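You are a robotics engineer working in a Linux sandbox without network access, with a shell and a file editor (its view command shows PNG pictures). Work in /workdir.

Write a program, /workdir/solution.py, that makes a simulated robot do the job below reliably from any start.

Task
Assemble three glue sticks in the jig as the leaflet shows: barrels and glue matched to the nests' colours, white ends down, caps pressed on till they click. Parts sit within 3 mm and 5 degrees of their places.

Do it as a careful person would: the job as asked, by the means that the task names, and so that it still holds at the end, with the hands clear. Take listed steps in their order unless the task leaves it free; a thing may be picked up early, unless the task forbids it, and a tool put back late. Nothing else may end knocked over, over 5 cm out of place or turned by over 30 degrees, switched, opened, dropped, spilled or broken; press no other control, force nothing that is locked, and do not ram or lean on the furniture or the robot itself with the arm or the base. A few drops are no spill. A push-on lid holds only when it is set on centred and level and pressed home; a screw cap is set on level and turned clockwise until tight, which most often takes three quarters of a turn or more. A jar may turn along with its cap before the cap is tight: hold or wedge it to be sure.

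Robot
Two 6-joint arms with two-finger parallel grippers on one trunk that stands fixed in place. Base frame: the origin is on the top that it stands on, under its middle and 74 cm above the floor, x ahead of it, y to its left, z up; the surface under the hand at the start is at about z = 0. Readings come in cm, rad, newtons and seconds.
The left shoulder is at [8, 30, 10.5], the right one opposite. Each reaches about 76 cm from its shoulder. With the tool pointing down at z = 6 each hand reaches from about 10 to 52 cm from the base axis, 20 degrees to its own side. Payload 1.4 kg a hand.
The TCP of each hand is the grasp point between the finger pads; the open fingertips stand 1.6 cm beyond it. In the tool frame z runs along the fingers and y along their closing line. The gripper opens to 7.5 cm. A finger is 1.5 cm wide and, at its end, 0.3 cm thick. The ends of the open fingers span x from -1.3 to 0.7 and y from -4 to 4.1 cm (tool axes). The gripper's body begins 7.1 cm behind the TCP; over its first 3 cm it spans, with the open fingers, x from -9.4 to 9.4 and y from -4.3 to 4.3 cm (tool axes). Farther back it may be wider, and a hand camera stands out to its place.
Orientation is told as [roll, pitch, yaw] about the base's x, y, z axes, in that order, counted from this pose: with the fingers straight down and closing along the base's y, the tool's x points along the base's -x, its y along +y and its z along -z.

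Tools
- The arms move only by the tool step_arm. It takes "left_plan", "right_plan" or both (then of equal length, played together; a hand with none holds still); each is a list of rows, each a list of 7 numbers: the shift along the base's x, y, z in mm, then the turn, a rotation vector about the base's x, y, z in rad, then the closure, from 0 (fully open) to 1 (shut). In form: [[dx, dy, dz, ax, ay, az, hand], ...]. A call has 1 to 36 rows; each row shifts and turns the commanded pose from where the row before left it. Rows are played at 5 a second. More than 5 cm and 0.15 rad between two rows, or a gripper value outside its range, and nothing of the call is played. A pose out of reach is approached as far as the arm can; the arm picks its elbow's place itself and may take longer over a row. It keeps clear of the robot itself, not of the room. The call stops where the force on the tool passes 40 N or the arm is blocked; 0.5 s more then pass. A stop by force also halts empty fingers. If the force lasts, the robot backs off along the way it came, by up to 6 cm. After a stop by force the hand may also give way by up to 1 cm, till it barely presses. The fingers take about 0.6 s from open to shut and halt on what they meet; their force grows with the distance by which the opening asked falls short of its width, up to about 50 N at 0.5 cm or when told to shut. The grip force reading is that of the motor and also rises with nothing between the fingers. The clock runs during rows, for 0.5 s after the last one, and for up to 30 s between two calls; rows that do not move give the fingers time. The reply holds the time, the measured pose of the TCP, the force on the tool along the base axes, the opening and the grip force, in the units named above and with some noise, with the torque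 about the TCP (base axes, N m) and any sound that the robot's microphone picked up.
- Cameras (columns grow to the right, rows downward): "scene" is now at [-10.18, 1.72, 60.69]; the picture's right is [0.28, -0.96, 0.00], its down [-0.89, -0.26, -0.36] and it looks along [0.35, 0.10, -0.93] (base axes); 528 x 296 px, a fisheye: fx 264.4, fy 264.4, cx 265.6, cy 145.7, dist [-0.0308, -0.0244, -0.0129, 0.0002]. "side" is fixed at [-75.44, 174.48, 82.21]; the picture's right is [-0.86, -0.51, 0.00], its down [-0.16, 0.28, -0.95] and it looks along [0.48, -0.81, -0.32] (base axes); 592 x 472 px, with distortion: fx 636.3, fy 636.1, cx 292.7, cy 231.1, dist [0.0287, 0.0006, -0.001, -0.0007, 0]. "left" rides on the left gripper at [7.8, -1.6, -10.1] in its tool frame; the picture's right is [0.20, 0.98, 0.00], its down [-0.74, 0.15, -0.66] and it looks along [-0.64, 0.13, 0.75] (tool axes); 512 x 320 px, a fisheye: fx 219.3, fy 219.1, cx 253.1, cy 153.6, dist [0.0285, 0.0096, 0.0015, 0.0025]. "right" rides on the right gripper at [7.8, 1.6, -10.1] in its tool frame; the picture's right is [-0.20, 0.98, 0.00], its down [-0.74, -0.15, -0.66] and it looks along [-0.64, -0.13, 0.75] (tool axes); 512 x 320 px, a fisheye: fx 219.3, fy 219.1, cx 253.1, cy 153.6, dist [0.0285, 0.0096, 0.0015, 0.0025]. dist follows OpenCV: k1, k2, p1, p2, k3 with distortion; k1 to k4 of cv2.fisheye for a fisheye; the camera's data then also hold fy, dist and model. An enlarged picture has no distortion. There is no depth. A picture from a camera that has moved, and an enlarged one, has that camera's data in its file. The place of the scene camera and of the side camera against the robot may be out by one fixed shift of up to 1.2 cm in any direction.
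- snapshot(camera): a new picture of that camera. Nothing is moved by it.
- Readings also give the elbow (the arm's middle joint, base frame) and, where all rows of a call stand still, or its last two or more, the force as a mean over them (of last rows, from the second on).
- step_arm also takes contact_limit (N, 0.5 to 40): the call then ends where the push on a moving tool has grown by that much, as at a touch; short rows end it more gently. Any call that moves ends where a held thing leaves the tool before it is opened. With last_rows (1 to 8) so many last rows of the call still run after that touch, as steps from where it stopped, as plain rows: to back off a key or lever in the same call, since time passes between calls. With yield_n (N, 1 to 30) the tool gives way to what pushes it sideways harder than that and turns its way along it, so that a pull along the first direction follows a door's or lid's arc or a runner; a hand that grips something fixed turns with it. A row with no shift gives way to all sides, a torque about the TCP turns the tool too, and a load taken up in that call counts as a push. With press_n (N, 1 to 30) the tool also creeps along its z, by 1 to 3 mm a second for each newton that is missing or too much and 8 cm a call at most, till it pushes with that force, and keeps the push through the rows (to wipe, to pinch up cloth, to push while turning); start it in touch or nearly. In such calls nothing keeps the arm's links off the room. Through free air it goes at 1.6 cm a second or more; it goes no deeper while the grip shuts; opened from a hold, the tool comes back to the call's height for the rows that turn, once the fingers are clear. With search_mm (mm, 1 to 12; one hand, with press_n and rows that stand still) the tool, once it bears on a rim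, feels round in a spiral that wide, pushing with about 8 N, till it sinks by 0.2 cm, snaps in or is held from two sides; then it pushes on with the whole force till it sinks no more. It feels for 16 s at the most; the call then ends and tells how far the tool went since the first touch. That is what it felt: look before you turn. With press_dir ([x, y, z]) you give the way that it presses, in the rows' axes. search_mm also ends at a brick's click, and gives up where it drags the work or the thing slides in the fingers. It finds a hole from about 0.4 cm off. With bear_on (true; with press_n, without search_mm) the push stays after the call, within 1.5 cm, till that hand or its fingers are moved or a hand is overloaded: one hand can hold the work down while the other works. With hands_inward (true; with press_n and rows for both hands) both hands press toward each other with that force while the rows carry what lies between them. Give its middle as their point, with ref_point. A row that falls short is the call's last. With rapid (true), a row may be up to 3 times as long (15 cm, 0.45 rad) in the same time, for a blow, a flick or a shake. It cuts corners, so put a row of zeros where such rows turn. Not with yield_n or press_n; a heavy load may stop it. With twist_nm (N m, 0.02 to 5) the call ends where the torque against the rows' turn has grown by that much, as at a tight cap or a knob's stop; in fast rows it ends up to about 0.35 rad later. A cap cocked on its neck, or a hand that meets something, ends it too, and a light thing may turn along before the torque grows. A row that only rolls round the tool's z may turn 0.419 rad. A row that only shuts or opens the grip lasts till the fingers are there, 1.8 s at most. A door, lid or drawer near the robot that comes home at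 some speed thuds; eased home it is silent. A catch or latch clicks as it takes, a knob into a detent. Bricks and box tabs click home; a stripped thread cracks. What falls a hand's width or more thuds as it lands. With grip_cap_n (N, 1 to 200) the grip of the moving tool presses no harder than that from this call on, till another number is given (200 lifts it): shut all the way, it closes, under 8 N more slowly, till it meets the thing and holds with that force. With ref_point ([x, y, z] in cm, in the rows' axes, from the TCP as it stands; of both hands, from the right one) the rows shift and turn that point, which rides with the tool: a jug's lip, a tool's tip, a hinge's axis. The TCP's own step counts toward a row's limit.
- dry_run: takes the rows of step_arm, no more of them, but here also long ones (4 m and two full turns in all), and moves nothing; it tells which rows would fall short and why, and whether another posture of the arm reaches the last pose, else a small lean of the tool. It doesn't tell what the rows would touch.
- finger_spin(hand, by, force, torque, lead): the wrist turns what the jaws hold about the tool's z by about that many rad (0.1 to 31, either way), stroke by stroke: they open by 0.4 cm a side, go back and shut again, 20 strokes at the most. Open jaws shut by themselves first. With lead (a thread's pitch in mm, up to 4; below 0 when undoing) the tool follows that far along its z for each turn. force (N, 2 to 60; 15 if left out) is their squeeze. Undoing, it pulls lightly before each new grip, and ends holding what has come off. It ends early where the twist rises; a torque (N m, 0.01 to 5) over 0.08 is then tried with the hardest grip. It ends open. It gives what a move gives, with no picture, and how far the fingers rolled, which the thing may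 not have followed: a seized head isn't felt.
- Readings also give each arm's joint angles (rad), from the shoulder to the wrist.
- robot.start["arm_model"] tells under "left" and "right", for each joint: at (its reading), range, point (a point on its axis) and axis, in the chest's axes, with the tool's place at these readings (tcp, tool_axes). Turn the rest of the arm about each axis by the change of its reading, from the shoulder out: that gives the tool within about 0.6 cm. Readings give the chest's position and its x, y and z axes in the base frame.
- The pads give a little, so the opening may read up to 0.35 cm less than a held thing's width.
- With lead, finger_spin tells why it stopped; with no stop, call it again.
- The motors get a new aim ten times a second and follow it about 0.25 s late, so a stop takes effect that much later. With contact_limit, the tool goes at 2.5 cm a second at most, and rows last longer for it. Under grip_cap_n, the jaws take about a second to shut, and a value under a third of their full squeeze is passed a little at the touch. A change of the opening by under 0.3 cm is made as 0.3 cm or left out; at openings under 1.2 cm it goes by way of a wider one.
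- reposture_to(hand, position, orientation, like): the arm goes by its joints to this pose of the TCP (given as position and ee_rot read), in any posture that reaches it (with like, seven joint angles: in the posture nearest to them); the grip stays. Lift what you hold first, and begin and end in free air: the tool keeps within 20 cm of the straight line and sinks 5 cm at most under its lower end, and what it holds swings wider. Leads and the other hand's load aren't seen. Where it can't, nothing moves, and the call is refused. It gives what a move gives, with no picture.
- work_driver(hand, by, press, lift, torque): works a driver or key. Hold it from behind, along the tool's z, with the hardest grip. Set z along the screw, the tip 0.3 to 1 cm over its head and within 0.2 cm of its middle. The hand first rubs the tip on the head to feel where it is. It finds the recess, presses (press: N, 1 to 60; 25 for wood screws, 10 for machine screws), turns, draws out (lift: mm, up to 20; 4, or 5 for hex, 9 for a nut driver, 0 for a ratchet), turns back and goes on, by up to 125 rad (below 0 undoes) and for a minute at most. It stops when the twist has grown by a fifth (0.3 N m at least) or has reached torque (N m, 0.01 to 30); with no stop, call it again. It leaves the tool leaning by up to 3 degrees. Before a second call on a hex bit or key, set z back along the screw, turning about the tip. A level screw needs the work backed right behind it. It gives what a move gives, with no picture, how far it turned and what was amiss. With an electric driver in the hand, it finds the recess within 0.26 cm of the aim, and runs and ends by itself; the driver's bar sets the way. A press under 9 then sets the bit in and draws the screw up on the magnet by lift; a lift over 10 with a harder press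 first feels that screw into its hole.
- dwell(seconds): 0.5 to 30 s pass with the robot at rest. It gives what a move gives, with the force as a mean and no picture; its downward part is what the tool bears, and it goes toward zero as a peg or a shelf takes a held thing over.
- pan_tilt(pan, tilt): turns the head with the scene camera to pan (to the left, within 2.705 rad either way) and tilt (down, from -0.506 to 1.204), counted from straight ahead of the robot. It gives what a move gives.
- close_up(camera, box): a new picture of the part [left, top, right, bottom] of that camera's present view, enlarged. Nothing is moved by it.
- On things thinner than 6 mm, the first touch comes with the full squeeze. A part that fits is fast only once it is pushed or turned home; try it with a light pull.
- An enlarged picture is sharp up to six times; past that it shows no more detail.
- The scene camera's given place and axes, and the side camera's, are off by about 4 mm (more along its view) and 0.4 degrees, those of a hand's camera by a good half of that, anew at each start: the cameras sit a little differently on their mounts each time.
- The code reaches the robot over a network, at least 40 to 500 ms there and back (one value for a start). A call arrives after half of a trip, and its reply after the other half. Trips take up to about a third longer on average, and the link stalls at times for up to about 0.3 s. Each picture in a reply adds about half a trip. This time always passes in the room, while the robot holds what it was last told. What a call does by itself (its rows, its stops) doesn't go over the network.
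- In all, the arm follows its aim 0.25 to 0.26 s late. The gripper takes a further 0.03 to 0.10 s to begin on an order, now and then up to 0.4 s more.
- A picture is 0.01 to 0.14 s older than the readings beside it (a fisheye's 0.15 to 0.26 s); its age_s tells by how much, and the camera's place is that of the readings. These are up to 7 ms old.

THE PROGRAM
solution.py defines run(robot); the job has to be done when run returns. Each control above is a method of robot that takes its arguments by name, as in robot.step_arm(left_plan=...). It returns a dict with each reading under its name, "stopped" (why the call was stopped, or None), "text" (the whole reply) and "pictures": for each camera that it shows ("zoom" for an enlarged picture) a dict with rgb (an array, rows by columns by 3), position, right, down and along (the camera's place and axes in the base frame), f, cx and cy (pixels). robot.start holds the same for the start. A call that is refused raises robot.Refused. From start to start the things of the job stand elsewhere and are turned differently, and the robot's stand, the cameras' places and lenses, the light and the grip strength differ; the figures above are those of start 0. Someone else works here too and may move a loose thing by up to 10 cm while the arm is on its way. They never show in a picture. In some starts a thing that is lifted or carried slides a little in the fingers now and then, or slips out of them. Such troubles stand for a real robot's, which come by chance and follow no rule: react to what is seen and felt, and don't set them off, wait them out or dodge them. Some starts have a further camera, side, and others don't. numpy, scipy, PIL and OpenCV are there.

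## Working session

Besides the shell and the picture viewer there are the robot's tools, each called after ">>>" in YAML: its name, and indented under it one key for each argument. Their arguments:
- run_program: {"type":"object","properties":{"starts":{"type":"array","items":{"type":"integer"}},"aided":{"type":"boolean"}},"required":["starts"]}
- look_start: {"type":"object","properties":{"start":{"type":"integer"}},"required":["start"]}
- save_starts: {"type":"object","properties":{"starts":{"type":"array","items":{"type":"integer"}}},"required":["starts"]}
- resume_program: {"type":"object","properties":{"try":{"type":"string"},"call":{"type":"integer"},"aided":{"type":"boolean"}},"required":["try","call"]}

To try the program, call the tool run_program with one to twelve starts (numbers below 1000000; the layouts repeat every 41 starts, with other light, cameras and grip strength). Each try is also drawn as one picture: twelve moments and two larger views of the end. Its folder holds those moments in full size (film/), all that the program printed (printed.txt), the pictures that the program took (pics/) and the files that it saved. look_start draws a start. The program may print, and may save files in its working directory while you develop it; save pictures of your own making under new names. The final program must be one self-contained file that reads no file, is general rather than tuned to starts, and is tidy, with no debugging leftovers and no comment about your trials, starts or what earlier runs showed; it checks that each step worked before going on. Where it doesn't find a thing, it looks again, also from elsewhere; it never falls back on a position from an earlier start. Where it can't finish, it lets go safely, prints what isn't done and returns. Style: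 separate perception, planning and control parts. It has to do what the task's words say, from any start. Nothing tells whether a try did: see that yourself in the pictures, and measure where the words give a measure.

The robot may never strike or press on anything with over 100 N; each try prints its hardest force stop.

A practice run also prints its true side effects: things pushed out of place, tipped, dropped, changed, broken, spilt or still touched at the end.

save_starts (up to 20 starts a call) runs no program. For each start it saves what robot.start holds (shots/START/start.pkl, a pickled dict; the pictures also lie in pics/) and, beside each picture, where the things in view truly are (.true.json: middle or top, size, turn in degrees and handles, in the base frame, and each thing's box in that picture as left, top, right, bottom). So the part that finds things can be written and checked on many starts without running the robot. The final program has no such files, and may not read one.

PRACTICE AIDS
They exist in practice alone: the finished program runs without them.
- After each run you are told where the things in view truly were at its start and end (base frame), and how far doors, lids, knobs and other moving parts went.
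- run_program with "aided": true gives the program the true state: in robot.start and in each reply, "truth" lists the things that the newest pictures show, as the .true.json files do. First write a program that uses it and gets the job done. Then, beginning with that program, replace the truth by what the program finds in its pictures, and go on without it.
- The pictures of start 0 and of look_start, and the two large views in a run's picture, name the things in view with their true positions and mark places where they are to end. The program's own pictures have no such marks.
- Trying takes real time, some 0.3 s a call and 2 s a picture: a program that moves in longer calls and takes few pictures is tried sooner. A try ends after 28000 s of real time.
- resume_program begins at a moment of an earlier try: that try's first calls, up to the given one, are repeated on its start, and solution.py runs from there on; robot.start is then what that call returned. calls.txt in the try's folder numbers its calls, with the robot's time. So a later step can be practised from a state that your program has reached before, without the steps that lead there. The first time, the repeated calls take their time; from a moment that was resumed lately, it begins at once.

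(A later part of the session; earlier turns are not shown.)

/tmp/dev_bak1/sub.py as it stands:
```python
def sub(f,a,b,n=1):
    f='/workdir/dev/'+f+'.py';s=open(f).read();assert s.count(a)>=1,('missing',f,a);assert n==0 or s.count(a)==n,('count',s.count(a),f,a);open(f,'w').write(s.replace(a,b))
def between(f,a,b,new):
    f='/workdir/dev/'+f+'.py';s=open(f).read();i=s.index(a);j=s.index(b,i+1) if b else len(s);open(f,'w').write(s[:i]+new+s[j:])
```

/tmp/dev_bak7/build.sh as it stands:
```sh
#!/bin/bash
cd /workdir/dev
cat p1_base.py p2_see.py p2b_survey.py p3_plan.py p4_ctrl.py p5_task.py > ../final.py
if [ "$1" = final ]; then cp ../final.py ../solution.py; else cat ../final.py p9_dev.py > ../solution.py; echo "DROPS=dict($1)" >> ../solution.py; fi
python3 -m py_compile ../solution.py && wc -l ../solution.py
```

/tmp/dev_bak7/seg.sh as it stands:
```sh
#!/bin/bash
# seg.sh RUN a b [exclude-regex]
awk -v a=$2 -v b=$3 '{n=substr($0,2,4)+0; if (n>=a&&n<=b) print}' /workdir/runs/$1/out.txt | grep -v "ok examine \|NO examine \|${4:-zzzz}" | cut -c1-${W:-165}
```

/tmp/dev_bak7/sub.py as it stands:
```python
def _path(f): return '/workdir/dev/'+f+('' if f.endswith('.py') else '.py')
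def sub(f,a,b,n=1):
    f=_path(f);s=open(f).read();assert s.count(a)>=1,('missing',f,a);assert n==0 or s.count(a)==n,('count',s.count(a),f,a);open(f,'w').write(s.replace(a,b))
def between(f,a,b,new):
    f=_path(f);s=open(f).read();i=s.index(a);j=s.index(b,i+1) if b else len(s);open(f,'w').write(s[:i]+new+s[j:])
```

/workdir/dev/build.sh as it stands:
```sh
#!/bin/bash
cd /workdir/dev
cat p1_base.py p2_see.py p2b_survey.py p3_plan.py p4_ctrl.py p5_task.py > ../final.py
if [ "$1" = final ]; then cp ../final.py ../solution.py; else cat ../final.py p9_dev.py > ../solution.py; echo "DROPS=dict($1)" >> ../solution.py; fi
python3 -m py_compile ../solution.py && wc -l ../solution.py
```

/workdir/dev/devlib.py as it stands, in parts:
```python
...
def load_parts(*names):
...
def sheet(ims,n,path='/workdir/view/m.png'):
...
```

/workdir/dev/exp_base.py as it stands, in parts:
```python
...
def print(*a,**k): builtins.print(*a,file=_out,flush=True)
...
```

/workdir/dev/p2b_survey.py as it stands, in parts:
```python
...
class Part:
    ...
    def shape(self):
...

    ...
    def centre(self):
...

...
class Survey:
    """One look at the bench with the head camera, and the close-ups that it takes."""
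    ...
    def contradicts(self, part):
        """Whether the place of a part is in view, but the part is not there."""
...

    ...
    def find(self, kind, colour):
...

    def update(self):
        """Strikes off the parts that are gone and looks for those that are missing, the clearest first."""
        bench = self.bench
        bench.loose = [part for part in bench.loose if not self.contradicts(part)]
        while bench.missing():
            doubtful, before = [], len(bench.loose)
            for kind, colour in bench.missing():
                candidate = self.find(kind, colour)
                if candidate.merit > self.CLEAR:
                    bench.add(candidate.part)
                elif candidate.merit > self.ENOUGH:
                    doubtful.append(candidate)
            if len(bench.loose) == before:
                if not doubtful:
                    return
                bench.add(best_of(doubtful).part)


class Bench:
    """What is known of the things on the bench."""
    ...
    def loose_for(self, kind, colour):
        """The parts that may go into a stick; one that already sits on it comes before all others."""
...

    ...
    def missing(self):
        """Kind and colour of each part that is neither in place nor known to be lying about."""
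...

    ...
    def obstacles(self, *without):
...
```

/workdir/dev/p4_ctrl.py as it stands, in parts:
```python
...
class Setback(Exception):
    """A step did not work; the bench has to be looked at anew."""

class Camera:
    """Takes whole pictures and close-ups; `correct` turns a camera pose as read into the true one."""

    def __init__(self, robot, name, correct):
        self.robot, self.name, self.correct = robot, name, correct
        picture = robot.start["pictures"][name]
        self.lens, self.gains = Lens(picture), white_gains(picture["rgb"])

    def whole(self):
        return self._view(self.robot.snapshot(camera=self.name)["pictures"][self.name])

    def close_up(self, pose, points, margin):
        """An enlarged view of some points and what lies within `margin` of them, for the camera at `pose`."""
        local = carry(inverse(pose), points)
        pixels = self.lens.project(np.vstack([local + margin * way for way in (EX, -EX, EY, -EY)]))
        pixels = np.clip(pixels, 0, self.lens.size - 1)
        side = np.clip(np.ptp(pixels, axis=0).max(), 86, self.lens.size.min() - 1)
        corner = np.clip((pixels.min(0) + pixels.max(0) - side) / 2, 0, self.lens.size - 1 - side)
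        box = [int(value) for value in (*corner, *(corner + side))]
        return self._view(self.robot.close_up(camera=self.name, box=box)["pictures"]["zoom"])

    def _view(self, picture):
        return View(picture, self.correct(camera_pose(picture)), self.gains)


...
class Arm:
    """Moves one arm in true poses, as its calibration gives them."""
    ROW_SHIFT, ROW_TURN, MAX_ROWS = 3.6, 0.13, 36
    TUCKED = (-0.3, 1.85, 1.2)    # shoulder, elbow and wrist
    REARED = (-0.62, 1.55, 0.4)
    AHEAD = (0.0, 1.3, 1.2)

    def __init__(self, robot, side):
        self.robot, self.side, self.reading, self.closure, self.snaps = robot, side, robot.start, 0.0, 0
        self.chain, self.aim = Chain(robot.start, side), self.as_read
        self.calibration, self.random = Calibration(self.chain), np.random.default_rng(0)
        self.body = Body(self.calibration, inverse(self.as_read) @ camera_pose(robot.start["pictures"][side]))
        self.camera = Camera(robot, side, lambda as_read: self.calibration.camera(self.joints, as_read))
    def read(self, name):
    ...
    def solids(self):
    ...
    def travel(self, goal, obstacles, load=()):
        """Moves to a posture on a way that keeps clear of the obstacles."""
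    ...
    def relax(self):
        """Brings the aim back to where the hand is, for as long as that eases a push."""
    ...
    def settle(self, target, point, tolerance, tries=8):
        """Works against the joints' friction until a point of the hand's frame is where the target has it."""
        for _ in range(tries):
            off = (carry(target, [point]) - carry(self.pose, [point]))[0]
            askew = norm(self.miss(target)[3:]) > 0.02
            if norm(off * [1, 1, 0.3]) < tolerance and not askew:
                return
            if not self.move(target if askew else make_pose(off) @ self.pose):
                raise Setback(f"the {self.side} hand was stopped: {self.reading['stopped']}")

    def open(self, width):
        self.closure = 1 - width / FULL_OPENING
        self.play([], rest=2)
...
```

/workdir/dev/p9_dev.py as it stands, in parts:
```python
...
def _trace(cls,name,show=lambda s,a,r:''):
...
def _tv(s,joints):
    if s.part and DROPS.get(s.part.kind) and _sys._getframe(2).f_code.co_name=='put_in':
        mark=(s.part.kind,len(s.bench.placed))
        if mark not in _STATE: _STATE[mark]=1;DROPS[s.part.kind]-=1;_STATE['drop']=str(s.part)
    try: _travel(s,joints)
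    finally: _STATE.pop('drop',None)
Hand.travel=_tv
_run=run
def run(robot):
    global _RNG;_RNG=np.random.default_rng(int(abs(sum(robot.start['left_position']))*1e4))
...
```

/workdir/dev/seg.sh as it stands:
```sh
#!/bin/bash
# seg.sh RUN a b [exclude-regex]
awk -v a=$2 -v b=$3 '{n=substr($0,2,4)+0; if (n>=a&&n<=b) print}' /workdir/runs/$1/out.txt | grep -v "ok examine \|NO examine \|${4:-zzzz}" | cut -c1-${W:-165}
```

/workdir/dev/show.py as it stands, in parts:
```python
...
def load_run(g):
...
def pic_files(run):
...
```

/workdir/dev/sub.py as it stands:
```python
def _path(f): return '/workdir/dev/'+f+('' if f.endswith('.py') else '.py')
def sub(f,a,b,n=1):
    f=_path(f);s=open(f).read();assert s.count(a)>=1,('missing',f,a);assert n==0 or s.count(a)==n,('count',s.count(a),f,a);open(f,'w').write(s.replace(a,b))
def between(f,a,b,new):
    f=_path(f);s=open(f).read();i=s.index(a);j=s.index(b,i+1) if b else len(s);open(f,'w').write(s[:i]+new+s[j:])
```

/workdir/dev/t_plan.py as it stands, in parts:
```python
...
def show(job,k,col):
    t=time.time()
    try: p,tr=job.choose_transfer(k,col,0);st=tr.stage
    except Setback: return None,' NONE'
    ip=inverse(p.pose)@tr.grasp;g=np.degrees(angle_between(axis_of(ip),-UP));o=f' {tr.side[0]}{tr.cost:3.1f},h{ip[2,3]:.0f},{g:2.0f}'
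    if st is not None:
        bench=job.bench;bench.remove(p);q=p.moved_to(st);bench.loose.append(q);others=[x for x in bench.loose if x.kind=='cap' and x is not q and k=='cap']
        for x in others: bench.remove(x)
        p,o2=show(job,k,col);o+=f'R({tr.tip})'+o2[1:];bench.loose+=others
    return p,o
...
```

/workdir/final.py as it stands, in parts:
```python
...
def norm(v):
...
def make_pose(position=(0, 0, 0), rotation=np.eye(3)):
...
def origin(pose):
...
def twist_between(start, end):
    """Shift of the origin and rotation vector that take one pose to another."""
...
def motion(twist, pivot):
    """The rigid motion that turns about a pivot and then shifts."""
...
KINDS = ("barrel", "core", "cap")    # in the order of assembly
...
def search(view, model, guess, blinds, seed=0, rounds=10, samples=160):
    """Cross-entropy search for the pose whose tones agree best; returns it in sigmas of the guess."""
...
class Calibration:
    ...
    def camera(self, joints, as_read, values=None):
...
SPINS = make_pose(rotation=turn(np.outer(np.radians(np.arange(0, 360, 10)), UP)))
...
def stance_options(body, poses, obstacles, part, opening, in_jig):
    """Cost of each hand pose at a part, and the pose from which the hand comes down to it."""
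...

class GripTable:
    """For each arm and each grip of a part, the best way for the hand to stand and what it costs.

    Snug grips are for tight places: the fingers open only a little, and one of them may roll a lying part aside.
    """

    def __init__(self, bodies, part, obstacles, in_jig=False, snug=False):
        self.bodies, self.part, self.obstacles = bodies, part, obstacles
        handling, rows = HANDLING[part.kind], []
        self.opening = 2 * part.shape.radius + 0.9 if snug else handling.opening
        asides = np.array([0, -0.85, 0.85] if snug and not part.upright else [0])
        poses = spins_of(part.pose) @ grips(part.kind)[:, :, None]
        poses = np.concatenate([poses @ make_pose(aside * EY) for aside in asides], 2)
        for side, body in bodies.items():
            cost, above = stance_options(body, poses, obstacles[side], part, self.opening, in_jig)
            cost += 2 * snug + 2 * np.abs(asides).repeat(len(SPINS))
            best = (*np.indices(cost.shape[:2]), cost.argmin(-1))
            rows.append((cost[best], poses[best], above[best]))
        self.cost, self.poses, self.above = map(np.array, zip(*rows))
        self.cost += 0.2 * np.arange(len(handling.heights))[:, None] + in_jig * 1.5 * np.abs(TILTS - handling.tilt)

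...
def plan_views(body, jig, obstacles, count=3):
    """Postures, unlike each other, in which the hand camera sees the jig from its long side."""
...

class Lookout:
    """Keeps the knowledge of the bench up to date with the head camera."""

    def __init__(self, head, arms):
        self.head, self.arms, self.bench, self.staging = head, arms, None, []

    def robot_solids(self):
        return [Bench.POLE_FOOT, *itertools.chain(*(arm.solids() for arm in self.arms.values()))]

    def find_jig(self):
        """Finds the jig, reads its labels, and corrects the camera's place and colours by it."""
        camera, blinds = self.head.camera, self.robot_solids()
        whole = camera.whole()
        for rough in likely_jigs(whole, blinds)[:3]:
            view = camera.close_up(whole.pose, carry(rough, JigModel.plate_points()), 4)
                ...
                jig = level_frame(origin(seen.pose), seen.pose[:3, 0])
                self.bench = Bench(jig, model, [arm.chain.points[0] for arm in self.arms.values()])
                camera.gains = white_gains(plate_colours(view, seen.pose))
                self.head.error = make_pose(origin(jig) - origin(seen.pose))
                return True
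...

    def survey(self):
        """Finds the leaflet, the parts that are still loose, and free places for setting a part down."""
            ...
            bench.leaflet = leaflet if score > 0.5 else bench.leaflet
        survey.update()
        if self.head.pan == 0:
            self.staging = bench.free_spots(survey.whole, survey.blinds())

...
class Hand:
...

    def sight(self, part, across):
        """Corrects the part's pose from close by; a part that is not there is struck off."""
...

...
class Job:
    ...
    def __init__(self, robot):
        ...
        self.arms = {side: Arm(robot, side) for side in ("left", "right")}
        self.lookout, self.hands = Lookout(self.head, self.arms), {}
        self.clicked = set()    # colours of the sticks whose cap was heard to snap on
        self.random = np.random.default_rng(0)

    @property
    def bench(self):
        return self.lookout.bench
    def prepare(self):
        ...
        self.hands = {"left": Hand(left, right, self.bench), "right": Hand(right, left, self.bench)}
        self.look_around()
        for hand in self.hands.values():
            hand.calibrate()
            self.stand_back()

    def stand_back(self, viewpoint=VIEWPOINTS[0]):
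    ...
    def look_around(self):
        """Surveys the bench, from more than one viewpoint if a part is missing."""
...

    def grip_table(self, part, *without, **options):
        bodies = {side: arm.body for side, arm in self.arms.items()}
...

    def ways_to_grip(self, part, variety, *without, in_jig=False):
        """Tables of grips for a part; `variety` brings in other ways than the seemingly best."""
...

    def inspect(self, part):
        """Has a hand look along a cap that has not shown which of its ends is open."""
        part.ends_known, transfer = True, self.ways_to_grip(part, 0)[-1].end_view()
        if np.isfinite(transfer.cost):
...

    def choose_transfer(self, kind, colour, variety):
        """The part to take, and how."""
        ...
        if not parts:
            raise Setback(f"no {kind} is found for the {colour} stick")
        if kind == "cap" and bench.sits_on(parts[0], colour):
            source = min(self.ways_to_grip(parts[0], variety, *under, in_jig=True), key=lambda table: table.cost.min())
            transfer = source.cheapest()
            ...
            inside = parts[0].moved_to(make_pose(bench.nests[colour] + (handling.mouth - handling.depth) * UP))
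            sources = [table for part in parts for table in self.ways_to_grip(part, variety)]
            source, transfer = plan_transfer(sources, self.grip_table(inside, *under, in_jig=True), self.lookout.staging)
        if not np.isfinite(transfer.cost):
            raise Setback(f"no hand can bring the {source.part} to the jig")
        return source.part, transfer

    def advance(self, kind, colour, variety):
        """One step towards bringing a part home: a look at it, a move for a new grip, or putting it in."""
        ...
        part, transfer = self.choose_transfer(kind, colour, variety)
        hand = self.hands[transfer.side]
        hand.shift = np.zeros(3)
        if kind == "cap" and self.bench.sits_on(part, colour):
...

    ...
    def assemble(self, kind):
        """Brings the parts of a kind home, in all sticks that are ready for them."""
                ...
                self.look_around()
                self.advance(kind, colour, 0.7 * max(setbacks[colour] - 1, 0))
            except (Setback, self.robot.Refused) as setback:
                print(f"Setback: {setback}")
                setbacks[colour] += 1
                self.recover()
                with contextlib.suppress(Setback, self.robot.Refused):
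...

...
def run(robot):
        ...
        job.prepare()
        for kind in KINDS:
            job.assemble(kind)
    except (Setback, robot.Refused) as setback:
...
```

```bash
cd /workdir; python3 - <<'E'
exec(open('/workdir/dev/sub.py').read())
# memory of failed grasps
sub('p3_plan','''class GripTable:
    """For each arm and each grip of a part, the best way for the hand to stand and what it costs.

    Snug grips are for tight places: the fingers open only a little, and one of them may roll a lying part aside.
    """

    def __init__(self, bodies, part, obstacles, in_jig=False, snug=False):''','''def similarity(poses, other):
    """1 for poses that equal another, falling to 0 a few centimetres or tenths of a radian away."""
    twist = twist_between(other, poses)
    return np.exp(-(norm(twist[..., :3]) / 3) ** 2 - (norm(twist[..., 3:]) / 0.3) ** 2)


class GripTable:
    """For each arm and each grip of a part, the best way for the hand to stand and what it costs.

    Snug grips are for tight places: the fingers open only a little, and one of them may roll a lying part aside.
    Hand poses like the `failed` ones cost more.
    """

    def __init__(self, bodies, part, obstacles, in_jig=False, snug=False, failed=()):''')
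sub('p3_plan','''        for side, body in bodies.items():
            cost, above = stance_options(body, poses, obstacles[side], part, self.opening, in_jig)
            cost += 2 * snug + 2 * np.abs(asides).repeat(len(SPINS))
''','''        extra = 2 * snug + 2 * np.abs(asides).repeat(len(SPINS)) + sum(1.5 * similarity(poses, pose) for pose in failed)
        for side, body in bodies.items():
            cost, above = stance_options(body, poses, obstacles[side], part, self.opening, in_jig)
            cost += extra
''')
between('p5_task','    def ways_to_grip(','    def inspect(','''    def ways_to_grip(self, part, *without, in_jig=False):
        """Tables of the grips for a part: the usual ones and, where those are cramped, the snug ones."""
        options = {"in_jig": in_jig, "failed": self.failed_grasps}
        tables = [self.grip_table(part, part, *without, **options)]
        if tables[0].cost.min() > 2.5:
            tables.append(self.grip_table(part, part, *without, snug=True, **options))
        return tables

''')
sub('p5_task','self.ways_to_grip(part, 0)[-1]','self.ways_to_grip(part)[-1]')
sub('p5_task','def choose_transfer(self, kind, colour, variety):','def choose_transfer(self, kind, colour):')
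sub('p5_task','self.ways_to_grip(parts[0], variety, *under, in_jig=True)','self.ways_to_grip(parts[0], *under, in_jig=True)')
sub('p5_task','self.ways_to_grip(part, variety)]','self.ways_to_grip(part)]')
between('p5_task','    def advance(','        hand = self.hands[transfer.side]\n        hand.shift','''    def advance(self, kind, colour):
        """One step towards bringing a part home: a look at it, a move for a new grip, or putting it in."""
        for part in self.bench.loose_for(kind, colour):
            if not part.ends_known:
                return self.inspect(part)
        part, transfer = self.choose_transfer(kind, colour)
        try:
            self.carry_out(transfer, part, colour)
        except Setback:
            self.failed_grasps.append(transfer.grasp)
            raise

    def carry_out(self, transfer, part, colour):
        kind = part.kind
''')
sub('p5_task','''        kind = part.kind
        hand = self.hands[transfer.side]
''','''        hand, kind = self.hands[transfer.side], part.kind
''')
sub('p5_task','self.advance(kind, colour, 0.7 * max(setbacks[colour] - 1, 0))','self.advance(kind, colour)')
sub('p5_task','''        self.random = np.random.default_rng(0)

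    @property
    def bench''','''        self.failed_grasps = []

    @property
    def bench''')
# a blocked hand stops settling
sub('p4_ctrl','''                raise Setback(f"the {self.side} hand was stopped: {self.reading['stopped']}")
''','''                raise Setback(f"the {self.side} hand was stopped: {self.reading['stopped']}")
            if norm(origin(self.aim) - origin(self.as_read)) > self.BLOCKED:
                return self.relax()
''')
sub('p4_ctrl','''    ROW_SHIFT, ROW_TURN, MAX_ROWS = 3.6, 0.13, 36
''','''    ROW_SHIFT, ROW_TURN, MAX_ROWS = 3.6, 0.13, 36
    BLOCKED = 1.4                 # a hand that trails its aim by more than this is touching something
''')
sub('t_plan','job.choose_transfer(k,col,0)','job.choose_transfer(k,col)')
E
grep -n "choose_transfer" dev/t_*.py | cut -c1-150
cat > dev/t_aim3.py <<'E'
exec(open('/workdir/dev/devlib.py').read());exec(load_parts('p1_base'))
import glob,re
np.set_printoptions(precision=2,suppress=True,linewidth=200)
def rd(r,s): return make_pose(r[s+'_position'],Rotation.from_euler('xyz',r[s+'_ee_rot']).as_matrix()@np.diag([-1.,1,-1]))
out=[]
for run in sorted(glob.glob('/workdir/runs/'+sys.argv[1]+'*')):
    L=pickle.load(open(run+'/log.pkl','rb'));aim={s:rd(L['start'],s) for s in('left','right')}
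    marks={}
    for l in open(run+'/out.txt'):
        m=re.search(r'settle (\d+) calls',l)
        if m:
            for k in range(int(m.group(1))): marks[int(l[1:5])-k]=l
    for n,name,kw,r,pics in L['calls']:
        if name=='step_arm':
            s='left' if 'left_plan' in kw else 'right';rows=np.array(kw[s+'_plan'])
            for row in rows: aim[s]=motion(np.r_[row[:3]/10,row[3:6]],origin(aim[s]))@aim[s]
            if r['stopped'] or 'out of reach' in r['text']: aim[s]=rd(r,s)
            if len(rows)>=5 and norm(rows[-1,:6])<0.6*norm(rows[-2,:6]): aim[s]=rd(r,s)
            if n in marks:
                t=twist_between(aim[s],rd(r,s));out.append(norm(t[:3]))
                if out[-1]>1.1: print(run[-12:],n,t[:3],marks[n].strip()[:90])
print(len(out),np.percentile(out,[50,90,99,99.9]))
E
python3 dev/t_aim3.py 02[234]
```

```text
dev/t_plan.py:23:    try: p,tr=job.choose_transfer(k,col);st=tr.stage
022_start104 184 [-0.21  0.09 -1.15] [ 186   260]     settle 3 calls, off mm [-0.21 -0.42  1.85] 0.4deg
022_start109 430 [-0.06 -0.12 -1.1 ] [ 437   572]     settle 8 calls, off mm [ 0.79  0.36 -1.01] 0.4deg
022_start110 416 [-0.58 -0.38 -0.87] [ 416   596]     settle 8 calls, off mm [-0.91 -0.21 -1.18] 1.0deg
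022_start110 418 [-0.52 -0.33 -1.05] [ 421   600]     settle 4 calls, off mm [0.24 0.07 0.36] 0.6deg
022_start110 419 [-0.48 -0.4  -1.24] [ 421   600]     settle 4 calls, off mm [0.24 0.07 0.36] 0.6deg
022_start110 420 [-0.42 -0.35 -1.  ] [ 421   600]     settle 4 calls, off mm [0.24 0.07 0.36] 0.6deg
022_start110 421 [-0.4  -0.34 -0.97] [ 421   600]     settle 4 calls, off mm [0.24 0.07 0.36] 0.6deg
023_start125 283 [0.93 0.38 0.96] [ 284   634]     settle 4 calls, off mm [2.99 1.21 2.18] 1.3deg
023_start125 284 [1.23 0.5  1.18] [ 284   634]     settle 4 calls, off mm [2.99 1.21 2.18] 1.3deg
023_start127 448 [ 0.19  0.06 -1.16] [ 449   755]     settle 8 calls, off mm [-0.18  0.58 -0.89] 0.4deg
023_start127 449 [ 0.18  0.1  -1.25] [ 449   755]     settle 8 calls, off mm [-0.18  0.58 -0.89] 0.4deg
024_start124 63 [-0.2   0.09 -1.1 ] [  64   177]     settle 2 calls, off mm [-0.79  0.01  3.07] 0.4deg
024_start126 731 [1.14 0.56 1.14] [ 734  1374]     settle 4 calls, off mm [-6.72 -1.46 -5.98] 1.8deg
024_start126 732 [1.66 0.63 1.32] [ 734  1374]     settle 4 calls, off mm [-6.72 -1.46 -5.98] 1.8deg
024_start126 733 [1.08 0.35 0.73] [ 734  1374]     settle 4 calls, off mm [-6.72 -1.46 -5.98] 1.8deg
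024_start126 776 [-0.32  0.48  1.55] [ 779  1449]     settle 4 calls, off mm [-1.05  4.94 11.7 ] 2.8deg
024_start126 777 [-0.39  0.83  2.84] [ 779  1449]     settle 4 calls, off mm [-1.05  4.94 11.7 ] 2.8deg
024_start126 778 [-0.46  1.22  4.09] [ 779  1449]     settle 4 calls, off mm [-1.05  4.94 11.7 ] 2.8deg
024_start126 779 [-0.55  1.71  5.28] [ 779  1449]     settle 4 calls, off mm [-1.05  4.94 11.7 ] 2.8deg
024_start126 846 [-0.65  0.54  1.33] [ 849  1604]     settle 4 calls, off mm [ 0.71 -0.85 -2.16] 1.4deg
024_start126 847 [-0.91  0.91  2.41] [ 849  1604]     settle 4 calls, off mm [ 0.71 -0.85 -2.16] 1.4deg
024_start126 848 [-0.84  0.81  2.17] [ 849  1604]     settle 4 calls, off mm [ 0.71 -0.85 -2.16] 1.4deg
024_start126 849 [-0.77  0.72  1.95] [ 849  1604]     settle 4 calls, off mm [ 0.71 -0.85 -2.16] 1.4deg
4229 [0.3  0.56 0.97 2.41]
```

```bash
cd /workdir; python3 - <<'E'
exec(open('/workdir/dev/sub.py').read())
sub('p4_ctrl','BLOCKED = 1.4 ','BLOCKED = 1.5 ')
sub('p4_ctrl','''class Camera:
''','''class Impasse(Setback):
    """There is no way to take a step as things lie."""


class Camera:
''')
sub('p5_task','''    def grip_table(self, part''','''    def search_with_hands(self, kind, colour):
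        """Looks from close by and from other sides for a part that the head camera does not find."""
        for hand in self.hands.values():
            if not self.bench.loose_for(kind, colour):
                hand.search(lambda: self.bench.loose_for(kind, colour))
                self.stand_back()

    def grip_table(self, part''')
sub('p5_task','''    def sight(self, part, across):''','''    def search(self, is_found):
        """Surveys the bench with this hand's camera, from one posture after another."""
        for joints in plan_views(self.arm.body, self.bench.jig, self.obstacles()):
            self.travel(joints)
            Survey(self.arm.camera, self.bench, robot_solids(self.arm, self.other)).find_missing()
            if is_found():
                return

    def sight(self, part, across):''')
sub('p5_task','''class Lookout:
''','''def robot_solids(*arms):
    return [Bench.POLE_FOOT, *itertools.chain(*(arm.solids() for arm in arms))]


class Lookout:
''')
sub('p5_task','''    def robot_solids(self):
        return [Bench.POLE_FOOT, *itertools.chain(*(arm.solids() for arm in self.arms.values()))]

''','')
sub('p5_task','self.robot_solids()','robot_solids(*self.arms)',0)
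sub('p5_task','Lookout(self.head, self.arms), {}','Lookout(self.head, self.arms.values()), {}')
sub('p5_task','''[arm.chain.points[0] for arm in self.arms.values()])
                camera.gains''','''[arm.chain.points[0] for arm in self.arms])
                camera.gains''')
sub('p5_task','''        survey.update()
''','''        survey.strike_off_gone()
        survey.find_missing()
''')
between('p2b_survey','    def update(self):','        while bench.missing():','''    def strike_off_gone(self):
        self.bench.loose = [part for part in self.bench.loose if not self.contradicts(part)]

    def find_missing(self):
        """Looks for the parts that are missing and notes them, the clearest first."""
        bench = self.bench
''')
sub('p5_task','raise Setback(f"no {kind} is found','raise Impasse(f"no {kind} is found')
sub('p5_task','raise Setback(f"no hand can bring','raise Impasse(f"no hand can bring')
sub('p5_task','''                self.look_around()
                self.advance(kind, colour)''','''                self.look_around()
                self.search_with_hands(kind, colour)
                self.advance(kind, colour)''')
sub('p5_task','setbacks[colour] += 1\n','setbacks[colour] += 3 if isinstance(setback, Impasse) else 1\n')
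sub('p5_task','''        for kind in KINDS:
            job.assemble(kind)''','''        for kind in 2 * KINDS:    # what had to be left may be within reach once the rest is out of the way
            job.assemble(kind)''')
# practice hook: the head camera is blind for a dropped part
sub('p9_dev','_run=run\n','''_trace(Hand,'search',lambda s,a,r:s.arm.side+' '+'; '.join(f'{p} {p.centre.round(1)}' for p in s.bench.loose))
_fm=Survey.find_missing
def _fmx(s):
    if not (DROPS.get('blind') and _STATE.get('blind') and s.camera.name=='scene'): _fm(s)
    if not s.bench.missing(): _STATE['blind']=0
Survey.find_missing=_fmx
_run=run
''')
sub('p9_dev',"_STATE['drop']=str(s.part)","_STATE['drop']=str(s.part);_STATE['blind']=1")
E
grep -n "update()\|robot_solids" dev/t_*.py dev/replay.py | cut -c1-140; dev/build.sh "barrel=1,core=1,cap=1,blind=1"
```

```text
dev/t_replay.py:28:    sv=Survey(cam,job.bench,job.lookout.robot_solids());T=[t for t in c[3].get('truth',[]) if t['name'].endswith(kind) an
dev/t_survey.py:27:    t=time.time();sv=Survey(cam,bench,bl);sv.update();row=[]
dev/replay.py:29:        g,n=a.split(':');job,v,z,c,raw=survey_at(g,int(n));print(c[0],c[3].get('head pan, tilt'));ims.append(mask(v,job.loo
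2204 ../solution.py
```

>>> run_program:
  starts: [137,138,139]
  aided: true

```text
start 137: the program ran to its end; ended at 1405 s after 831 calls; force stops 0; side effects: none; picture: runs/026_start137/film.png
truly, at the start (base frame, cm): yellow stick barrel middle [28.9, 32.5, 2.6], turned -90.0 degrees; yellow glue core middle [14.2, -6.5, 4.8], turned -68.0 degrees; purple stick barrel middle [28.9, 45.5, 2.6], turned -90.0 degrees; purple glue core middle [16.4, -12.0, 4.8], turned -68.0 degrees; blue stick barrel middle [28.9, 39.0, 2.6], turned -90.0 degrees; blue glue core middle [11.9, -0.9, 4.8], turned -68.0 degrees; jumbo stick cap middle [38.8, -17.9, 1.9], turned -124.0 degrees; jumbo stick cap middle [35.4, -22.9, 1.9], turned -124.0 degrees; jumbo stick cap middle [32.1, -27.8, 1.9], turned -124.0 degrees; stick cap tray middle [35.4, -22.9, 0.6], turned -124.0 degrees; leaflet middle [51.7, 17.0, 13.3], turned -104.0 degrees; glue core tray middle [14.2, -6.5, 0.6], turned -68.0 degrees
truly, at the end (base frame, cm): yellow stick barrel middle [28.1, 17.4, 6.4], turned -113.0 degrees; yellow glue core middle [28.0, 17.5, 7.8], turned -27.0 degrees; purple stick barrel middle [27.9, 10.0, 6.4], turned -120.0 degrees; purple glue core middle [28.0, 10.0, 7.8], turned -31.0 degrees; blue stick barrel middle [28.0, 2.6, 6.4], turned 59.0 degrees; blue glue core middle [28.0, 2.6, 7.8], turned -86.0 degrees; jumbo stick cap middle [28.1, 17.4, 11.5], turned -168.0 degrees; jumbo stick cap middle [27.9, 10.0, 11.5], turned -86.0 degrees; jumbo stick cap middle [28.0, 2.6, 11.5], turned -65.0 degrees
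[36] Setback: the left arm was stopped on its way: dropped on purpose
[252] Setback: the left arm was stopped on its way: dropped on purpose
[501] Setback: the right arm was stopped on its way: dropped on purpose
[625] Setback: the cap has slid to the fingertips
[664] Setback: the cap is not where it was
[772] Setback: the place for the cap is not seen
[831] All three glue sticks are assembled.

start 138: the program ran to its end; ended at 1312 s after 614 calls; force stops 0; side effects: none; picture: runs/026_start138/film.png
truly, at the start (base frame, cm): yellow stick barrel middle [28.9, 22.5, 2.6], turned -90.0 degrees; yellow glue core middle [17.3, -30.0, 4.8], turned -87.0 degrees; purple stick barrel middle [28.9, 35.5, 2.6], turned -90.0 degrees; purple glue core middle [17.6, -36.0, 4.8], turned -87.0 degrees; blue stick barrel middle [28.9, 29.0, 2.6], turned -90.0 degrees; blue glue core middle [16.9, -24.0, 4.8], turned -87.0 degrees; jumbo stick cap middle [41.8, -25.2, 1.9], turned -104.0 degrees; jumbo stick cap middle [40.4, -31.0, 1.9], turned -104.0 degrees; jumbo stick cap middle [38.9, -36.8, 1.9], turned -104.0 degrees; stick cap tray middle [40.4, -31.0, 0.6], turned -104.0 degrees; glue core tray middle [17.3, -30.0, 0.6], turned -87.0 degrees; leaflet middle [54.5, 4.0, 13.3], turned -97.0 degrees
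truly, at the end (base frame, cm): yellow stick barrel middle [28.0, 7.5, 6.4], turned 178.0 degrees; yellow glue core middle [21.1, -11.8, 4.4], turned 124.0 degrees; purple stick barrel middle [28.0, 0.0, 6.4], turned -142.0 degrees; purple glue core middle [33.7, -10.6, 1.2], turned -11.0 degrees; blue stick barrel middle [24.4, 29.2, 2.5], turned -119.0 degrees; blue glue core middle [16.9, -24.0, 4.8], turned -87.0 degrees; jumbo stick cap middle [41.8, -25.2, 1.9], turned -104.0 degrees; jumbo stick cap middle [40.4, -31.0, 1.9], turned -104.0 degrees; jumbo stick cap middle [38.9, -36.8, 1.9], turned -104.0 degrees
[39] Setback: the left arm was stopped on its way: dropped on purpose
[166] Setback: no barrel is found for the blue stick
[192] Setback: no barrel is found for the blue stick
[216] Setback: the right arm was stopped on its way: dropped on purpose
[274] Setback: no core is found for the yellow stick
[300] Setback: no core is found for the purple stick
[326] Setback: no core is found for the purple stick
[352] Setback: no core is found for the yellow stick
[378] Setback: no core is found for the yellow stick
[404] Setback: no barrel is found for the blue stick
[430] Setback: no barrel is found for the blue stick
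[456] Setback: no barrel is found for the blue stick
[482] Setback: no core is found for the purple stick
[508] Setback: no core is found for the yellow stick
[534] Setback: no core is found for the purple stick
[560] Setback: no core is found for the yellow stick
[586] Setback: no core is found for the purple stick
[612] Setback: no core is found for the yellow stick
[614] Not done: the core of the yellow stick, the cap of the yellow stick, the core of the purple stick, the cap of the purple stick, the barrel of the blue stick, the core of the blue stick, the cap of the blue stick.

start 139: the program ran to its end; ended at 1059 s after 594 calls; force stops 0; side effects: none; picture: runs/026_start139/film.png
truly, at the start (base frame, cm): yellow stick barrel middle [28.9, 2.5, 2.6], turned -90.0 degrees; yellow glue core middle [17.9, -46.5, 4.8], turned -124.0 degrees; purple stick barrel middle [28.9, 15.5, 2.6], turned -90.0 degrees; purple glue core middle [14.6, -51.5, 4.8], turned -124.0 degrees; blue stick barrel middle [28.9, 9.0, 2.6], turned -90.0 degrees; blue glue core middle [21.2, -41.5, 4.8], turned -124.0 degrees; jumbo stick cap middle [37.1, -43.4, 1.9], turned -103.0 degrees; jumbo stick cap middle [35.7, -49.2, 1.9], turned -103.0 degrees; jumbo stick cap middle [34.3, -55.1, 1.9], turned -103.0 degrees; glue core tray middle [17.9, -46.5, 0.6], turned -124.0 degrees; stick cap tray middle [35.7, -49.2, 0.6], turned -103.0 degrees; leaflet middle [52.3, -10.2, 13.3], turned -88.0 degrees
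truly, at the end (base frame, cm): yellow stick barrel middle [28.0, -12.5, 6.4], turned -151.0 degrees; yellow glue core middle [28.1, -12.6, 7.8], turned 33.0 degrees; purple stick barrel middle [28.0, -20.0, 6.4], turned -149.0 degrees; purple glue core middle [23.0, -52.9, 1.2], turned -36.0 degrees; blue stick barrel middle [40.1, -20.1, 1.7], turned -178.0 degrees; blue glue core middle [21.2, -41.5, 4.8], turned -124.0 degrees; jumbo stick cap middle [28.0, -12.5, 11.5], turned -13.0 degrees; jumbo stick cap middle [35.7, -49.2, 1.9], turned -103.0 degrees; jumbo stick cap middle [14.8, -8.9, 1.5], turned 142.0 degrees
[38] Setback: the left arm was stopped on its way: dropped on purpose
[197] Setback: no barrel is found for the blue stick
[223] Setback: no barrel is found for the blue stick
[247] Setback: the right arm was stopped on its way: dropped on purpose
[326] Setback: no core is found for the purple stick
[352] Setback: no core is found for the purple stick
[375] Setback: the right arm was stopped on its way: dropped on purpose
[462] Setback: no barrel is found for the blue stick
[488] Setback: no barrel is found for the blue stick
[514] Setback: no barrel is found for the blue stick
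[540] Setback: no core is found for the purple stick
[566] Setback: no core is found for the purple stick
[592] Setback: no core is found for the purple stick
[594] Not done: the core of the purple stick, the cap of the purple stick, the barrel of the blue stick, the core of the blue stick, the cap of the blue stick.
```

```bash
cd /workdir; W=170 dev/seg.sh 026_start138 36 275 "settle\|ok measure_grip\|ok find_mouth\|end open\|ok sight\|line_up\|survey leaflet" | head -60; cat dev/show.py | head -40; cat dev/multi.py
```

```text
[  38   120] take left blue barrel cost 3.4 w 3.14 gamma 65 in_tool [4.61 0.05 2.68]
[  38   120] DROP blue barrel at row 5 of 19
[  39   124] PRINT Setback: the left arm was stopped on its way: dropped on purpose
[  43   130]   NO seen_in_seat barrel blue like 0.00 sup 0.06 n 13 d [ 0.01 -0.01  0.03] 0.0deg centre [27.91 -6.66  6.43] tilt 0.0 true [24.4, 29.2, 2.5] 80
[  43   130] check_seat barrel blue
[  53   154] choose_transfer purple barrel [28.92 36.46  2.42] left cost 3.5 stage None
[  64   173] take left purple barrel cost 3.5 w 3.14 gamma 65 in_tool [4.49 0.08 2.48]
[  90   208] lower barrel insert short -0.14 off [-0.05 -0.08 -0.14] F [ 1.3 -2.7  0.6]
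[  93   211]   ok seen_in_seat barrel purple like 0.79 sup 0.83 n 113 d [-0.17 -0.    0.05] 0.5deg centre [28.23  0.18  6.64] tilt 0.5 true [28.0, 0.0, 6.4] 0
[  94   216] place barrel purple
[ 104   237] choose_transfer yellow barrel [28.82 23.34  2.56] left cost 3.8 stage None
[ 115   256] take left yellow barrel cost 3.8 w 3.14 gamma 65 in_tool [ 4.58 -0.    2.44]
[ 138   286] lower barrel insert short 0.07 off [ 0.08 -0.02  0.07] F [ 1.8 -1.   0.6]
[ 141   289]   ok seen_in_seat barrel yellow like 0.85 sup 0.92 n 125 d [0.01 0.09 0.  ] 0.3deg centre [28.32  7.87  6.63] tilt 0.3 true [28.0, 7.5, 6.4] 0
[ 142   294] place barrel yellow
[ 158   326] search left yellow core [ 17.3 -29.1   4.8]; purple core [ 17.7 -35.2   4.7]; blue core [ 17.  -23.2   4.7]; cap [ 40.3 -30.1   1.7]; cap [ 41.8 -24.3   1.7]
[ 165   341] search right yellow core [ 17.3 -29.1   4.8]; purple core [ 17.7 -35.2   4.7]; blue core [ 17.  -23.2   4.7]; cap [ 40.3 -30.1   1.7]; cap [ 41.8 -24.3   1.7
[ 166   345] choose_transfer raised no barrel is found for the blue stick
[ 166   345] PRINT Setback: no barrel is found for the blue stick
[ 168   345]   NO seen_in_seat barrel blue like 0.00 sup 0.10 n 21 d [-0.05  0.04 -0.44] 0.6deg centre [27.81 -6.65  5.96] tilt 0.6 true [24.4, 29.2, 2.5] 80
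[ 168   345] check_seat barrel blue
[ 184   379] search left yellow core [ 17.3 -29.1   4.8]; purple core [ 17.7 -35.2   4.7]; blue core [ 17.  -23.2   4.7]; cap [ 40.3 -30.1   1.7]; cap [ 41.8 -24.3   1.7]
[ 191   394] search right yellow core [ 17.3 -29.1   4.8]; purple core [ 17.7 -35.2   4.7]; blue core [ 17.  -23.2   4.7]; cap [ 40.3 -30.1   1.7]; cap [ 41.8 -24.3   1.7
[ 192   399] choose_transfer raised no barrel is found for the blue stick
[ 192   399] PRINT Setback: no barrel is found for the blue stick
[ 194   399]   NO seen_in_seat barrel blue like 0.00 sup 0.09 n 18 d [-0.08 -0.05 -0.44] 0.2deg centre [27.8  -6.71  5.96] tilt 0.2 true [24.4, 29.2, 2.5] 80
[ 194   399] check_seat barrel blue
[ 204   422] choose_transfer purple core [ 17.71 -35.17   4.68] right cost 1.7 stage None
[ 215   442] take right purple core cost 1.7 w 2.28 gamma 20 in_tool [2.48 0.05 6.59]
[ 215   442] DROP purple core at row 9 of 20
[ 216   446]    >> step_arm heard: thud
[ 216   446] PRINT Setback: the right arm was stopped on its way: dropped on purpose
[ 219   451]   NO seen_in_seat core purple like 0.46 sup 0.44 n 23 d [ 0.01 -0.02  0.08] 0.1deg centre [27.9   0.81  7.88] tilt 0.1 true [33.7, -10.6, 1.2] 90
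[ 219   451] check_seat core purple
[ 229   474] choose_transfer yellow core [ 17.32 -29.14   4.76] right cost 1.2 stage (array([ 19.91, -11.17,   0.  ]), array([0., 0., 1.]), 0)
[ 239   524] take right yellow core cost 1.2 w 2.31 gamma 15 in_tool [-1.25  0.03  5.86]
[ 247   540] lower core set down short 1.19 off [ 0.4  -0.08  1.19] F [-0.2 -0.6  0.3]
[ 249   543] set_down [ 19.91 -11.17   0.  ] [0. 0. 1.]
[ 266   581] search left blue core [ 17.  -23.2   4.7]; cap [ 40.3 -30.1   1.7]; cap [ 41.8 -24.3   1.7]; cap [ 38.9 -36.    1.7]
[ 273   597] search right blue core [ 17.  -23.2   4.7]; cap [ 40.3 -30.1   1.7]; cap [ 41.8 -24.3   1.7]; cap [ 38.9 -36.    1.7]
[ 274   602] choose_transfer raised no core is found for the yellow stick
[ 274   602] PRINT Setback: no core is found for the yellow stick
# python3 dev/show.py RUNGLOB [filter-expr] [size] [cols] [refit]
exec(open('/workdir/dev/devlib.py').read());exec(load_parts('p1_base','p2_see','p2b_survey','p3_plan'))
np.set_printoptions(precision=2,suppress=True,linewidth=200)
_S=Sighting
def Sighting(*a,**k):
    if k: k.pop('surprise',0);k.setdefault('sigmas',np.zeros(1))
    return _S(*a,**k)
def load_run(g):
    run=sorted(glob.glob('/workdir/runs/'+g+'*'))[-1];return run,pickle.load(open(run+'/log.pkl','rb'))
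def pic_files(run):
    num=lambda p:int(os.path.basename(p).split('_')[0])
    return sorted([p for p in glob.glob(run+'/pics/*.png') if num(p)>0],key=num)
def rebuild(run,f):
    n,k,meta=f['pic'];pic=dict(meta,rgb=cv2.imread(pic_files(run)[k])[:,:,::-1].copy())
    v=View(pic,f['pose'],f['gains']);m=JigModel(f['key'][1]) if f['key'][0]=='jig' else RoundModel(*f['key'])
    g=Guess(f['guess'][0],[],[],f['guess'][1]);g.spread=f['guess'][2];bl=[]
    for nn,oo in f['blinds']:
        b=Solid.__new__(Solid);b.normals,b.offsets=nn,oo;bl.append(b)
    return v,m,g,bl
if __name__=='__main__':
    run,L=load_run(sys.argv[1]);flt=sys.argv[2] if len(sys.argv)>2 else 'True';size=int(sys.argv[3]) if len(sys.argv)>3 else 320;cols=int(sys.argv[4]) if len(sys.argv)>4 else 1600//size
    ims=[]
    for f in L['fits']:
        S=Sighting(**f['result']);n=f['pic'][0];who=f['who'];kind,colour=f['key'];sure=S.sure
        if not eval(flt): continue
        v,m,g,bl=rebuild(run,f)
        if len(sys.argv)>5: S=locate(v,m,g,bl)
        ims.append(overlay(v,[(m,S.pose,(0,0,255) if S.sure else (255,0,255))],bl,size,f"{n} {who} {kind}\nl{S.likeness:.2f} s{S.support:.2f} n{S.count}"))
    print(len(ims));sheet(ims[:30],min(cols,len(ims)))
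# python3 dev/multi.py size cols run:n[:who][,n] ...   (R=1 refits)
exec(open('/workdir/dev/show.py').read().split("if __name__")[0])
size,cols=int(sys.argv[1]),int(sys.argv[2]);ims=[]
for a in sys.argv[3:]:
    g,ns,*who=a.split(':');run,L=load_run(g+'*' if '_' not in g else g)
    ex=[r for r in glob.glob('/workdir/runs/'+g)]
    if ex: run=ex[0];L=pickle.load(open(run+'/log.pkl','rb'))
    for n in map(int,ns.split(',')):
        fs=[f for f in L['fits'] if f['pic'][0]==n and (not who or f['who'].startswith(who[0]))]
        if not fs:
            ks=[c[0] for c in L['calls'] if c[4]];k=min(range(len(ks)),key=lambda k:abs(ks[k]-n));im=cv2.imread(pic_files(run)[k]);s=size/max(im.shape[:2]);im=cv2.resize(im,None,fx=s,fy=s,interpolation=cv2.INTER_AREA);o=np.zeros((size,size,3),'u1');o[:im.shape[0],:im.shape[1]]=im[:size,:size];cv2.putText(o,str(ks[k]),(3,13),0,0.45,(0,0,255));ims.append(o);continue
        f=max(fs,key=lambda f:Sighting(**f['result']).merit) if fs[0]['who']=='find' else fs[0]
        v,m,gg,bl=rebuild(run,f);S=locate(v,m,gg,bl) if os.environ.get('R') else Sighting(**f['result'])
        ims.append(overlay(v,[(m,S.pose,(0,0,255) if S.sure else (255,0,255))],bl,size,f"{g[4:]} {n} {f['who']}\nl{S.likeness:.2f} s{S.support:.2f} n{S.count}"))
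sheet(ims,min(cols,len(ims)))
```

```bash
cd /workdir; cat > dev/pics.py <<'E'
# python3 dev/pics.py RUN a b width cols [camera filter]: the pictures of calls a..b
exec(open('/workdir/dev/show.py').read().split("if __name__")[0])
ims=[];w,cols=int(sys.argv[1]),int(sys.argv[2])
for spec in sys.argv[3:]:
    g,a,b,*flt=spec.split(':');run,L=load_run(g);P=pic_files(run);cs=[c for c in L['calls'] if c[4]]
    for k,c in enumerate(cs):
        if int(a)<=c[0]<=int(b) and (not flt or (c[1]+c[2].get('camera','')).startswith(tuple(flt))):
            im=cv2.imread(P[k]);h=int(w*0.625);s=min(w/im.shape[1],h/im.shape[0]);im=cv2.resize(im,None,fx=s,fy=s,interpolation=cv2.INTER_AREA)
            o=np.zeros((h,w,3),'u1');o[:im.shape[0],:im.shape[1]]=im[:h,:w];cv2.putText(o,f'{g[4:]} {c[0]}',(3,13),0,0.45,(0,0,255));ims.append(o)
sheet(ims,min(cols,len(ims)));print(len(ims))
E
python3 dev/pics.py 512 3 026_start138:150:165:snapshotl:snapshotr 026_start139:180:197:snapshotl:snapshotr
```

```text
12
```

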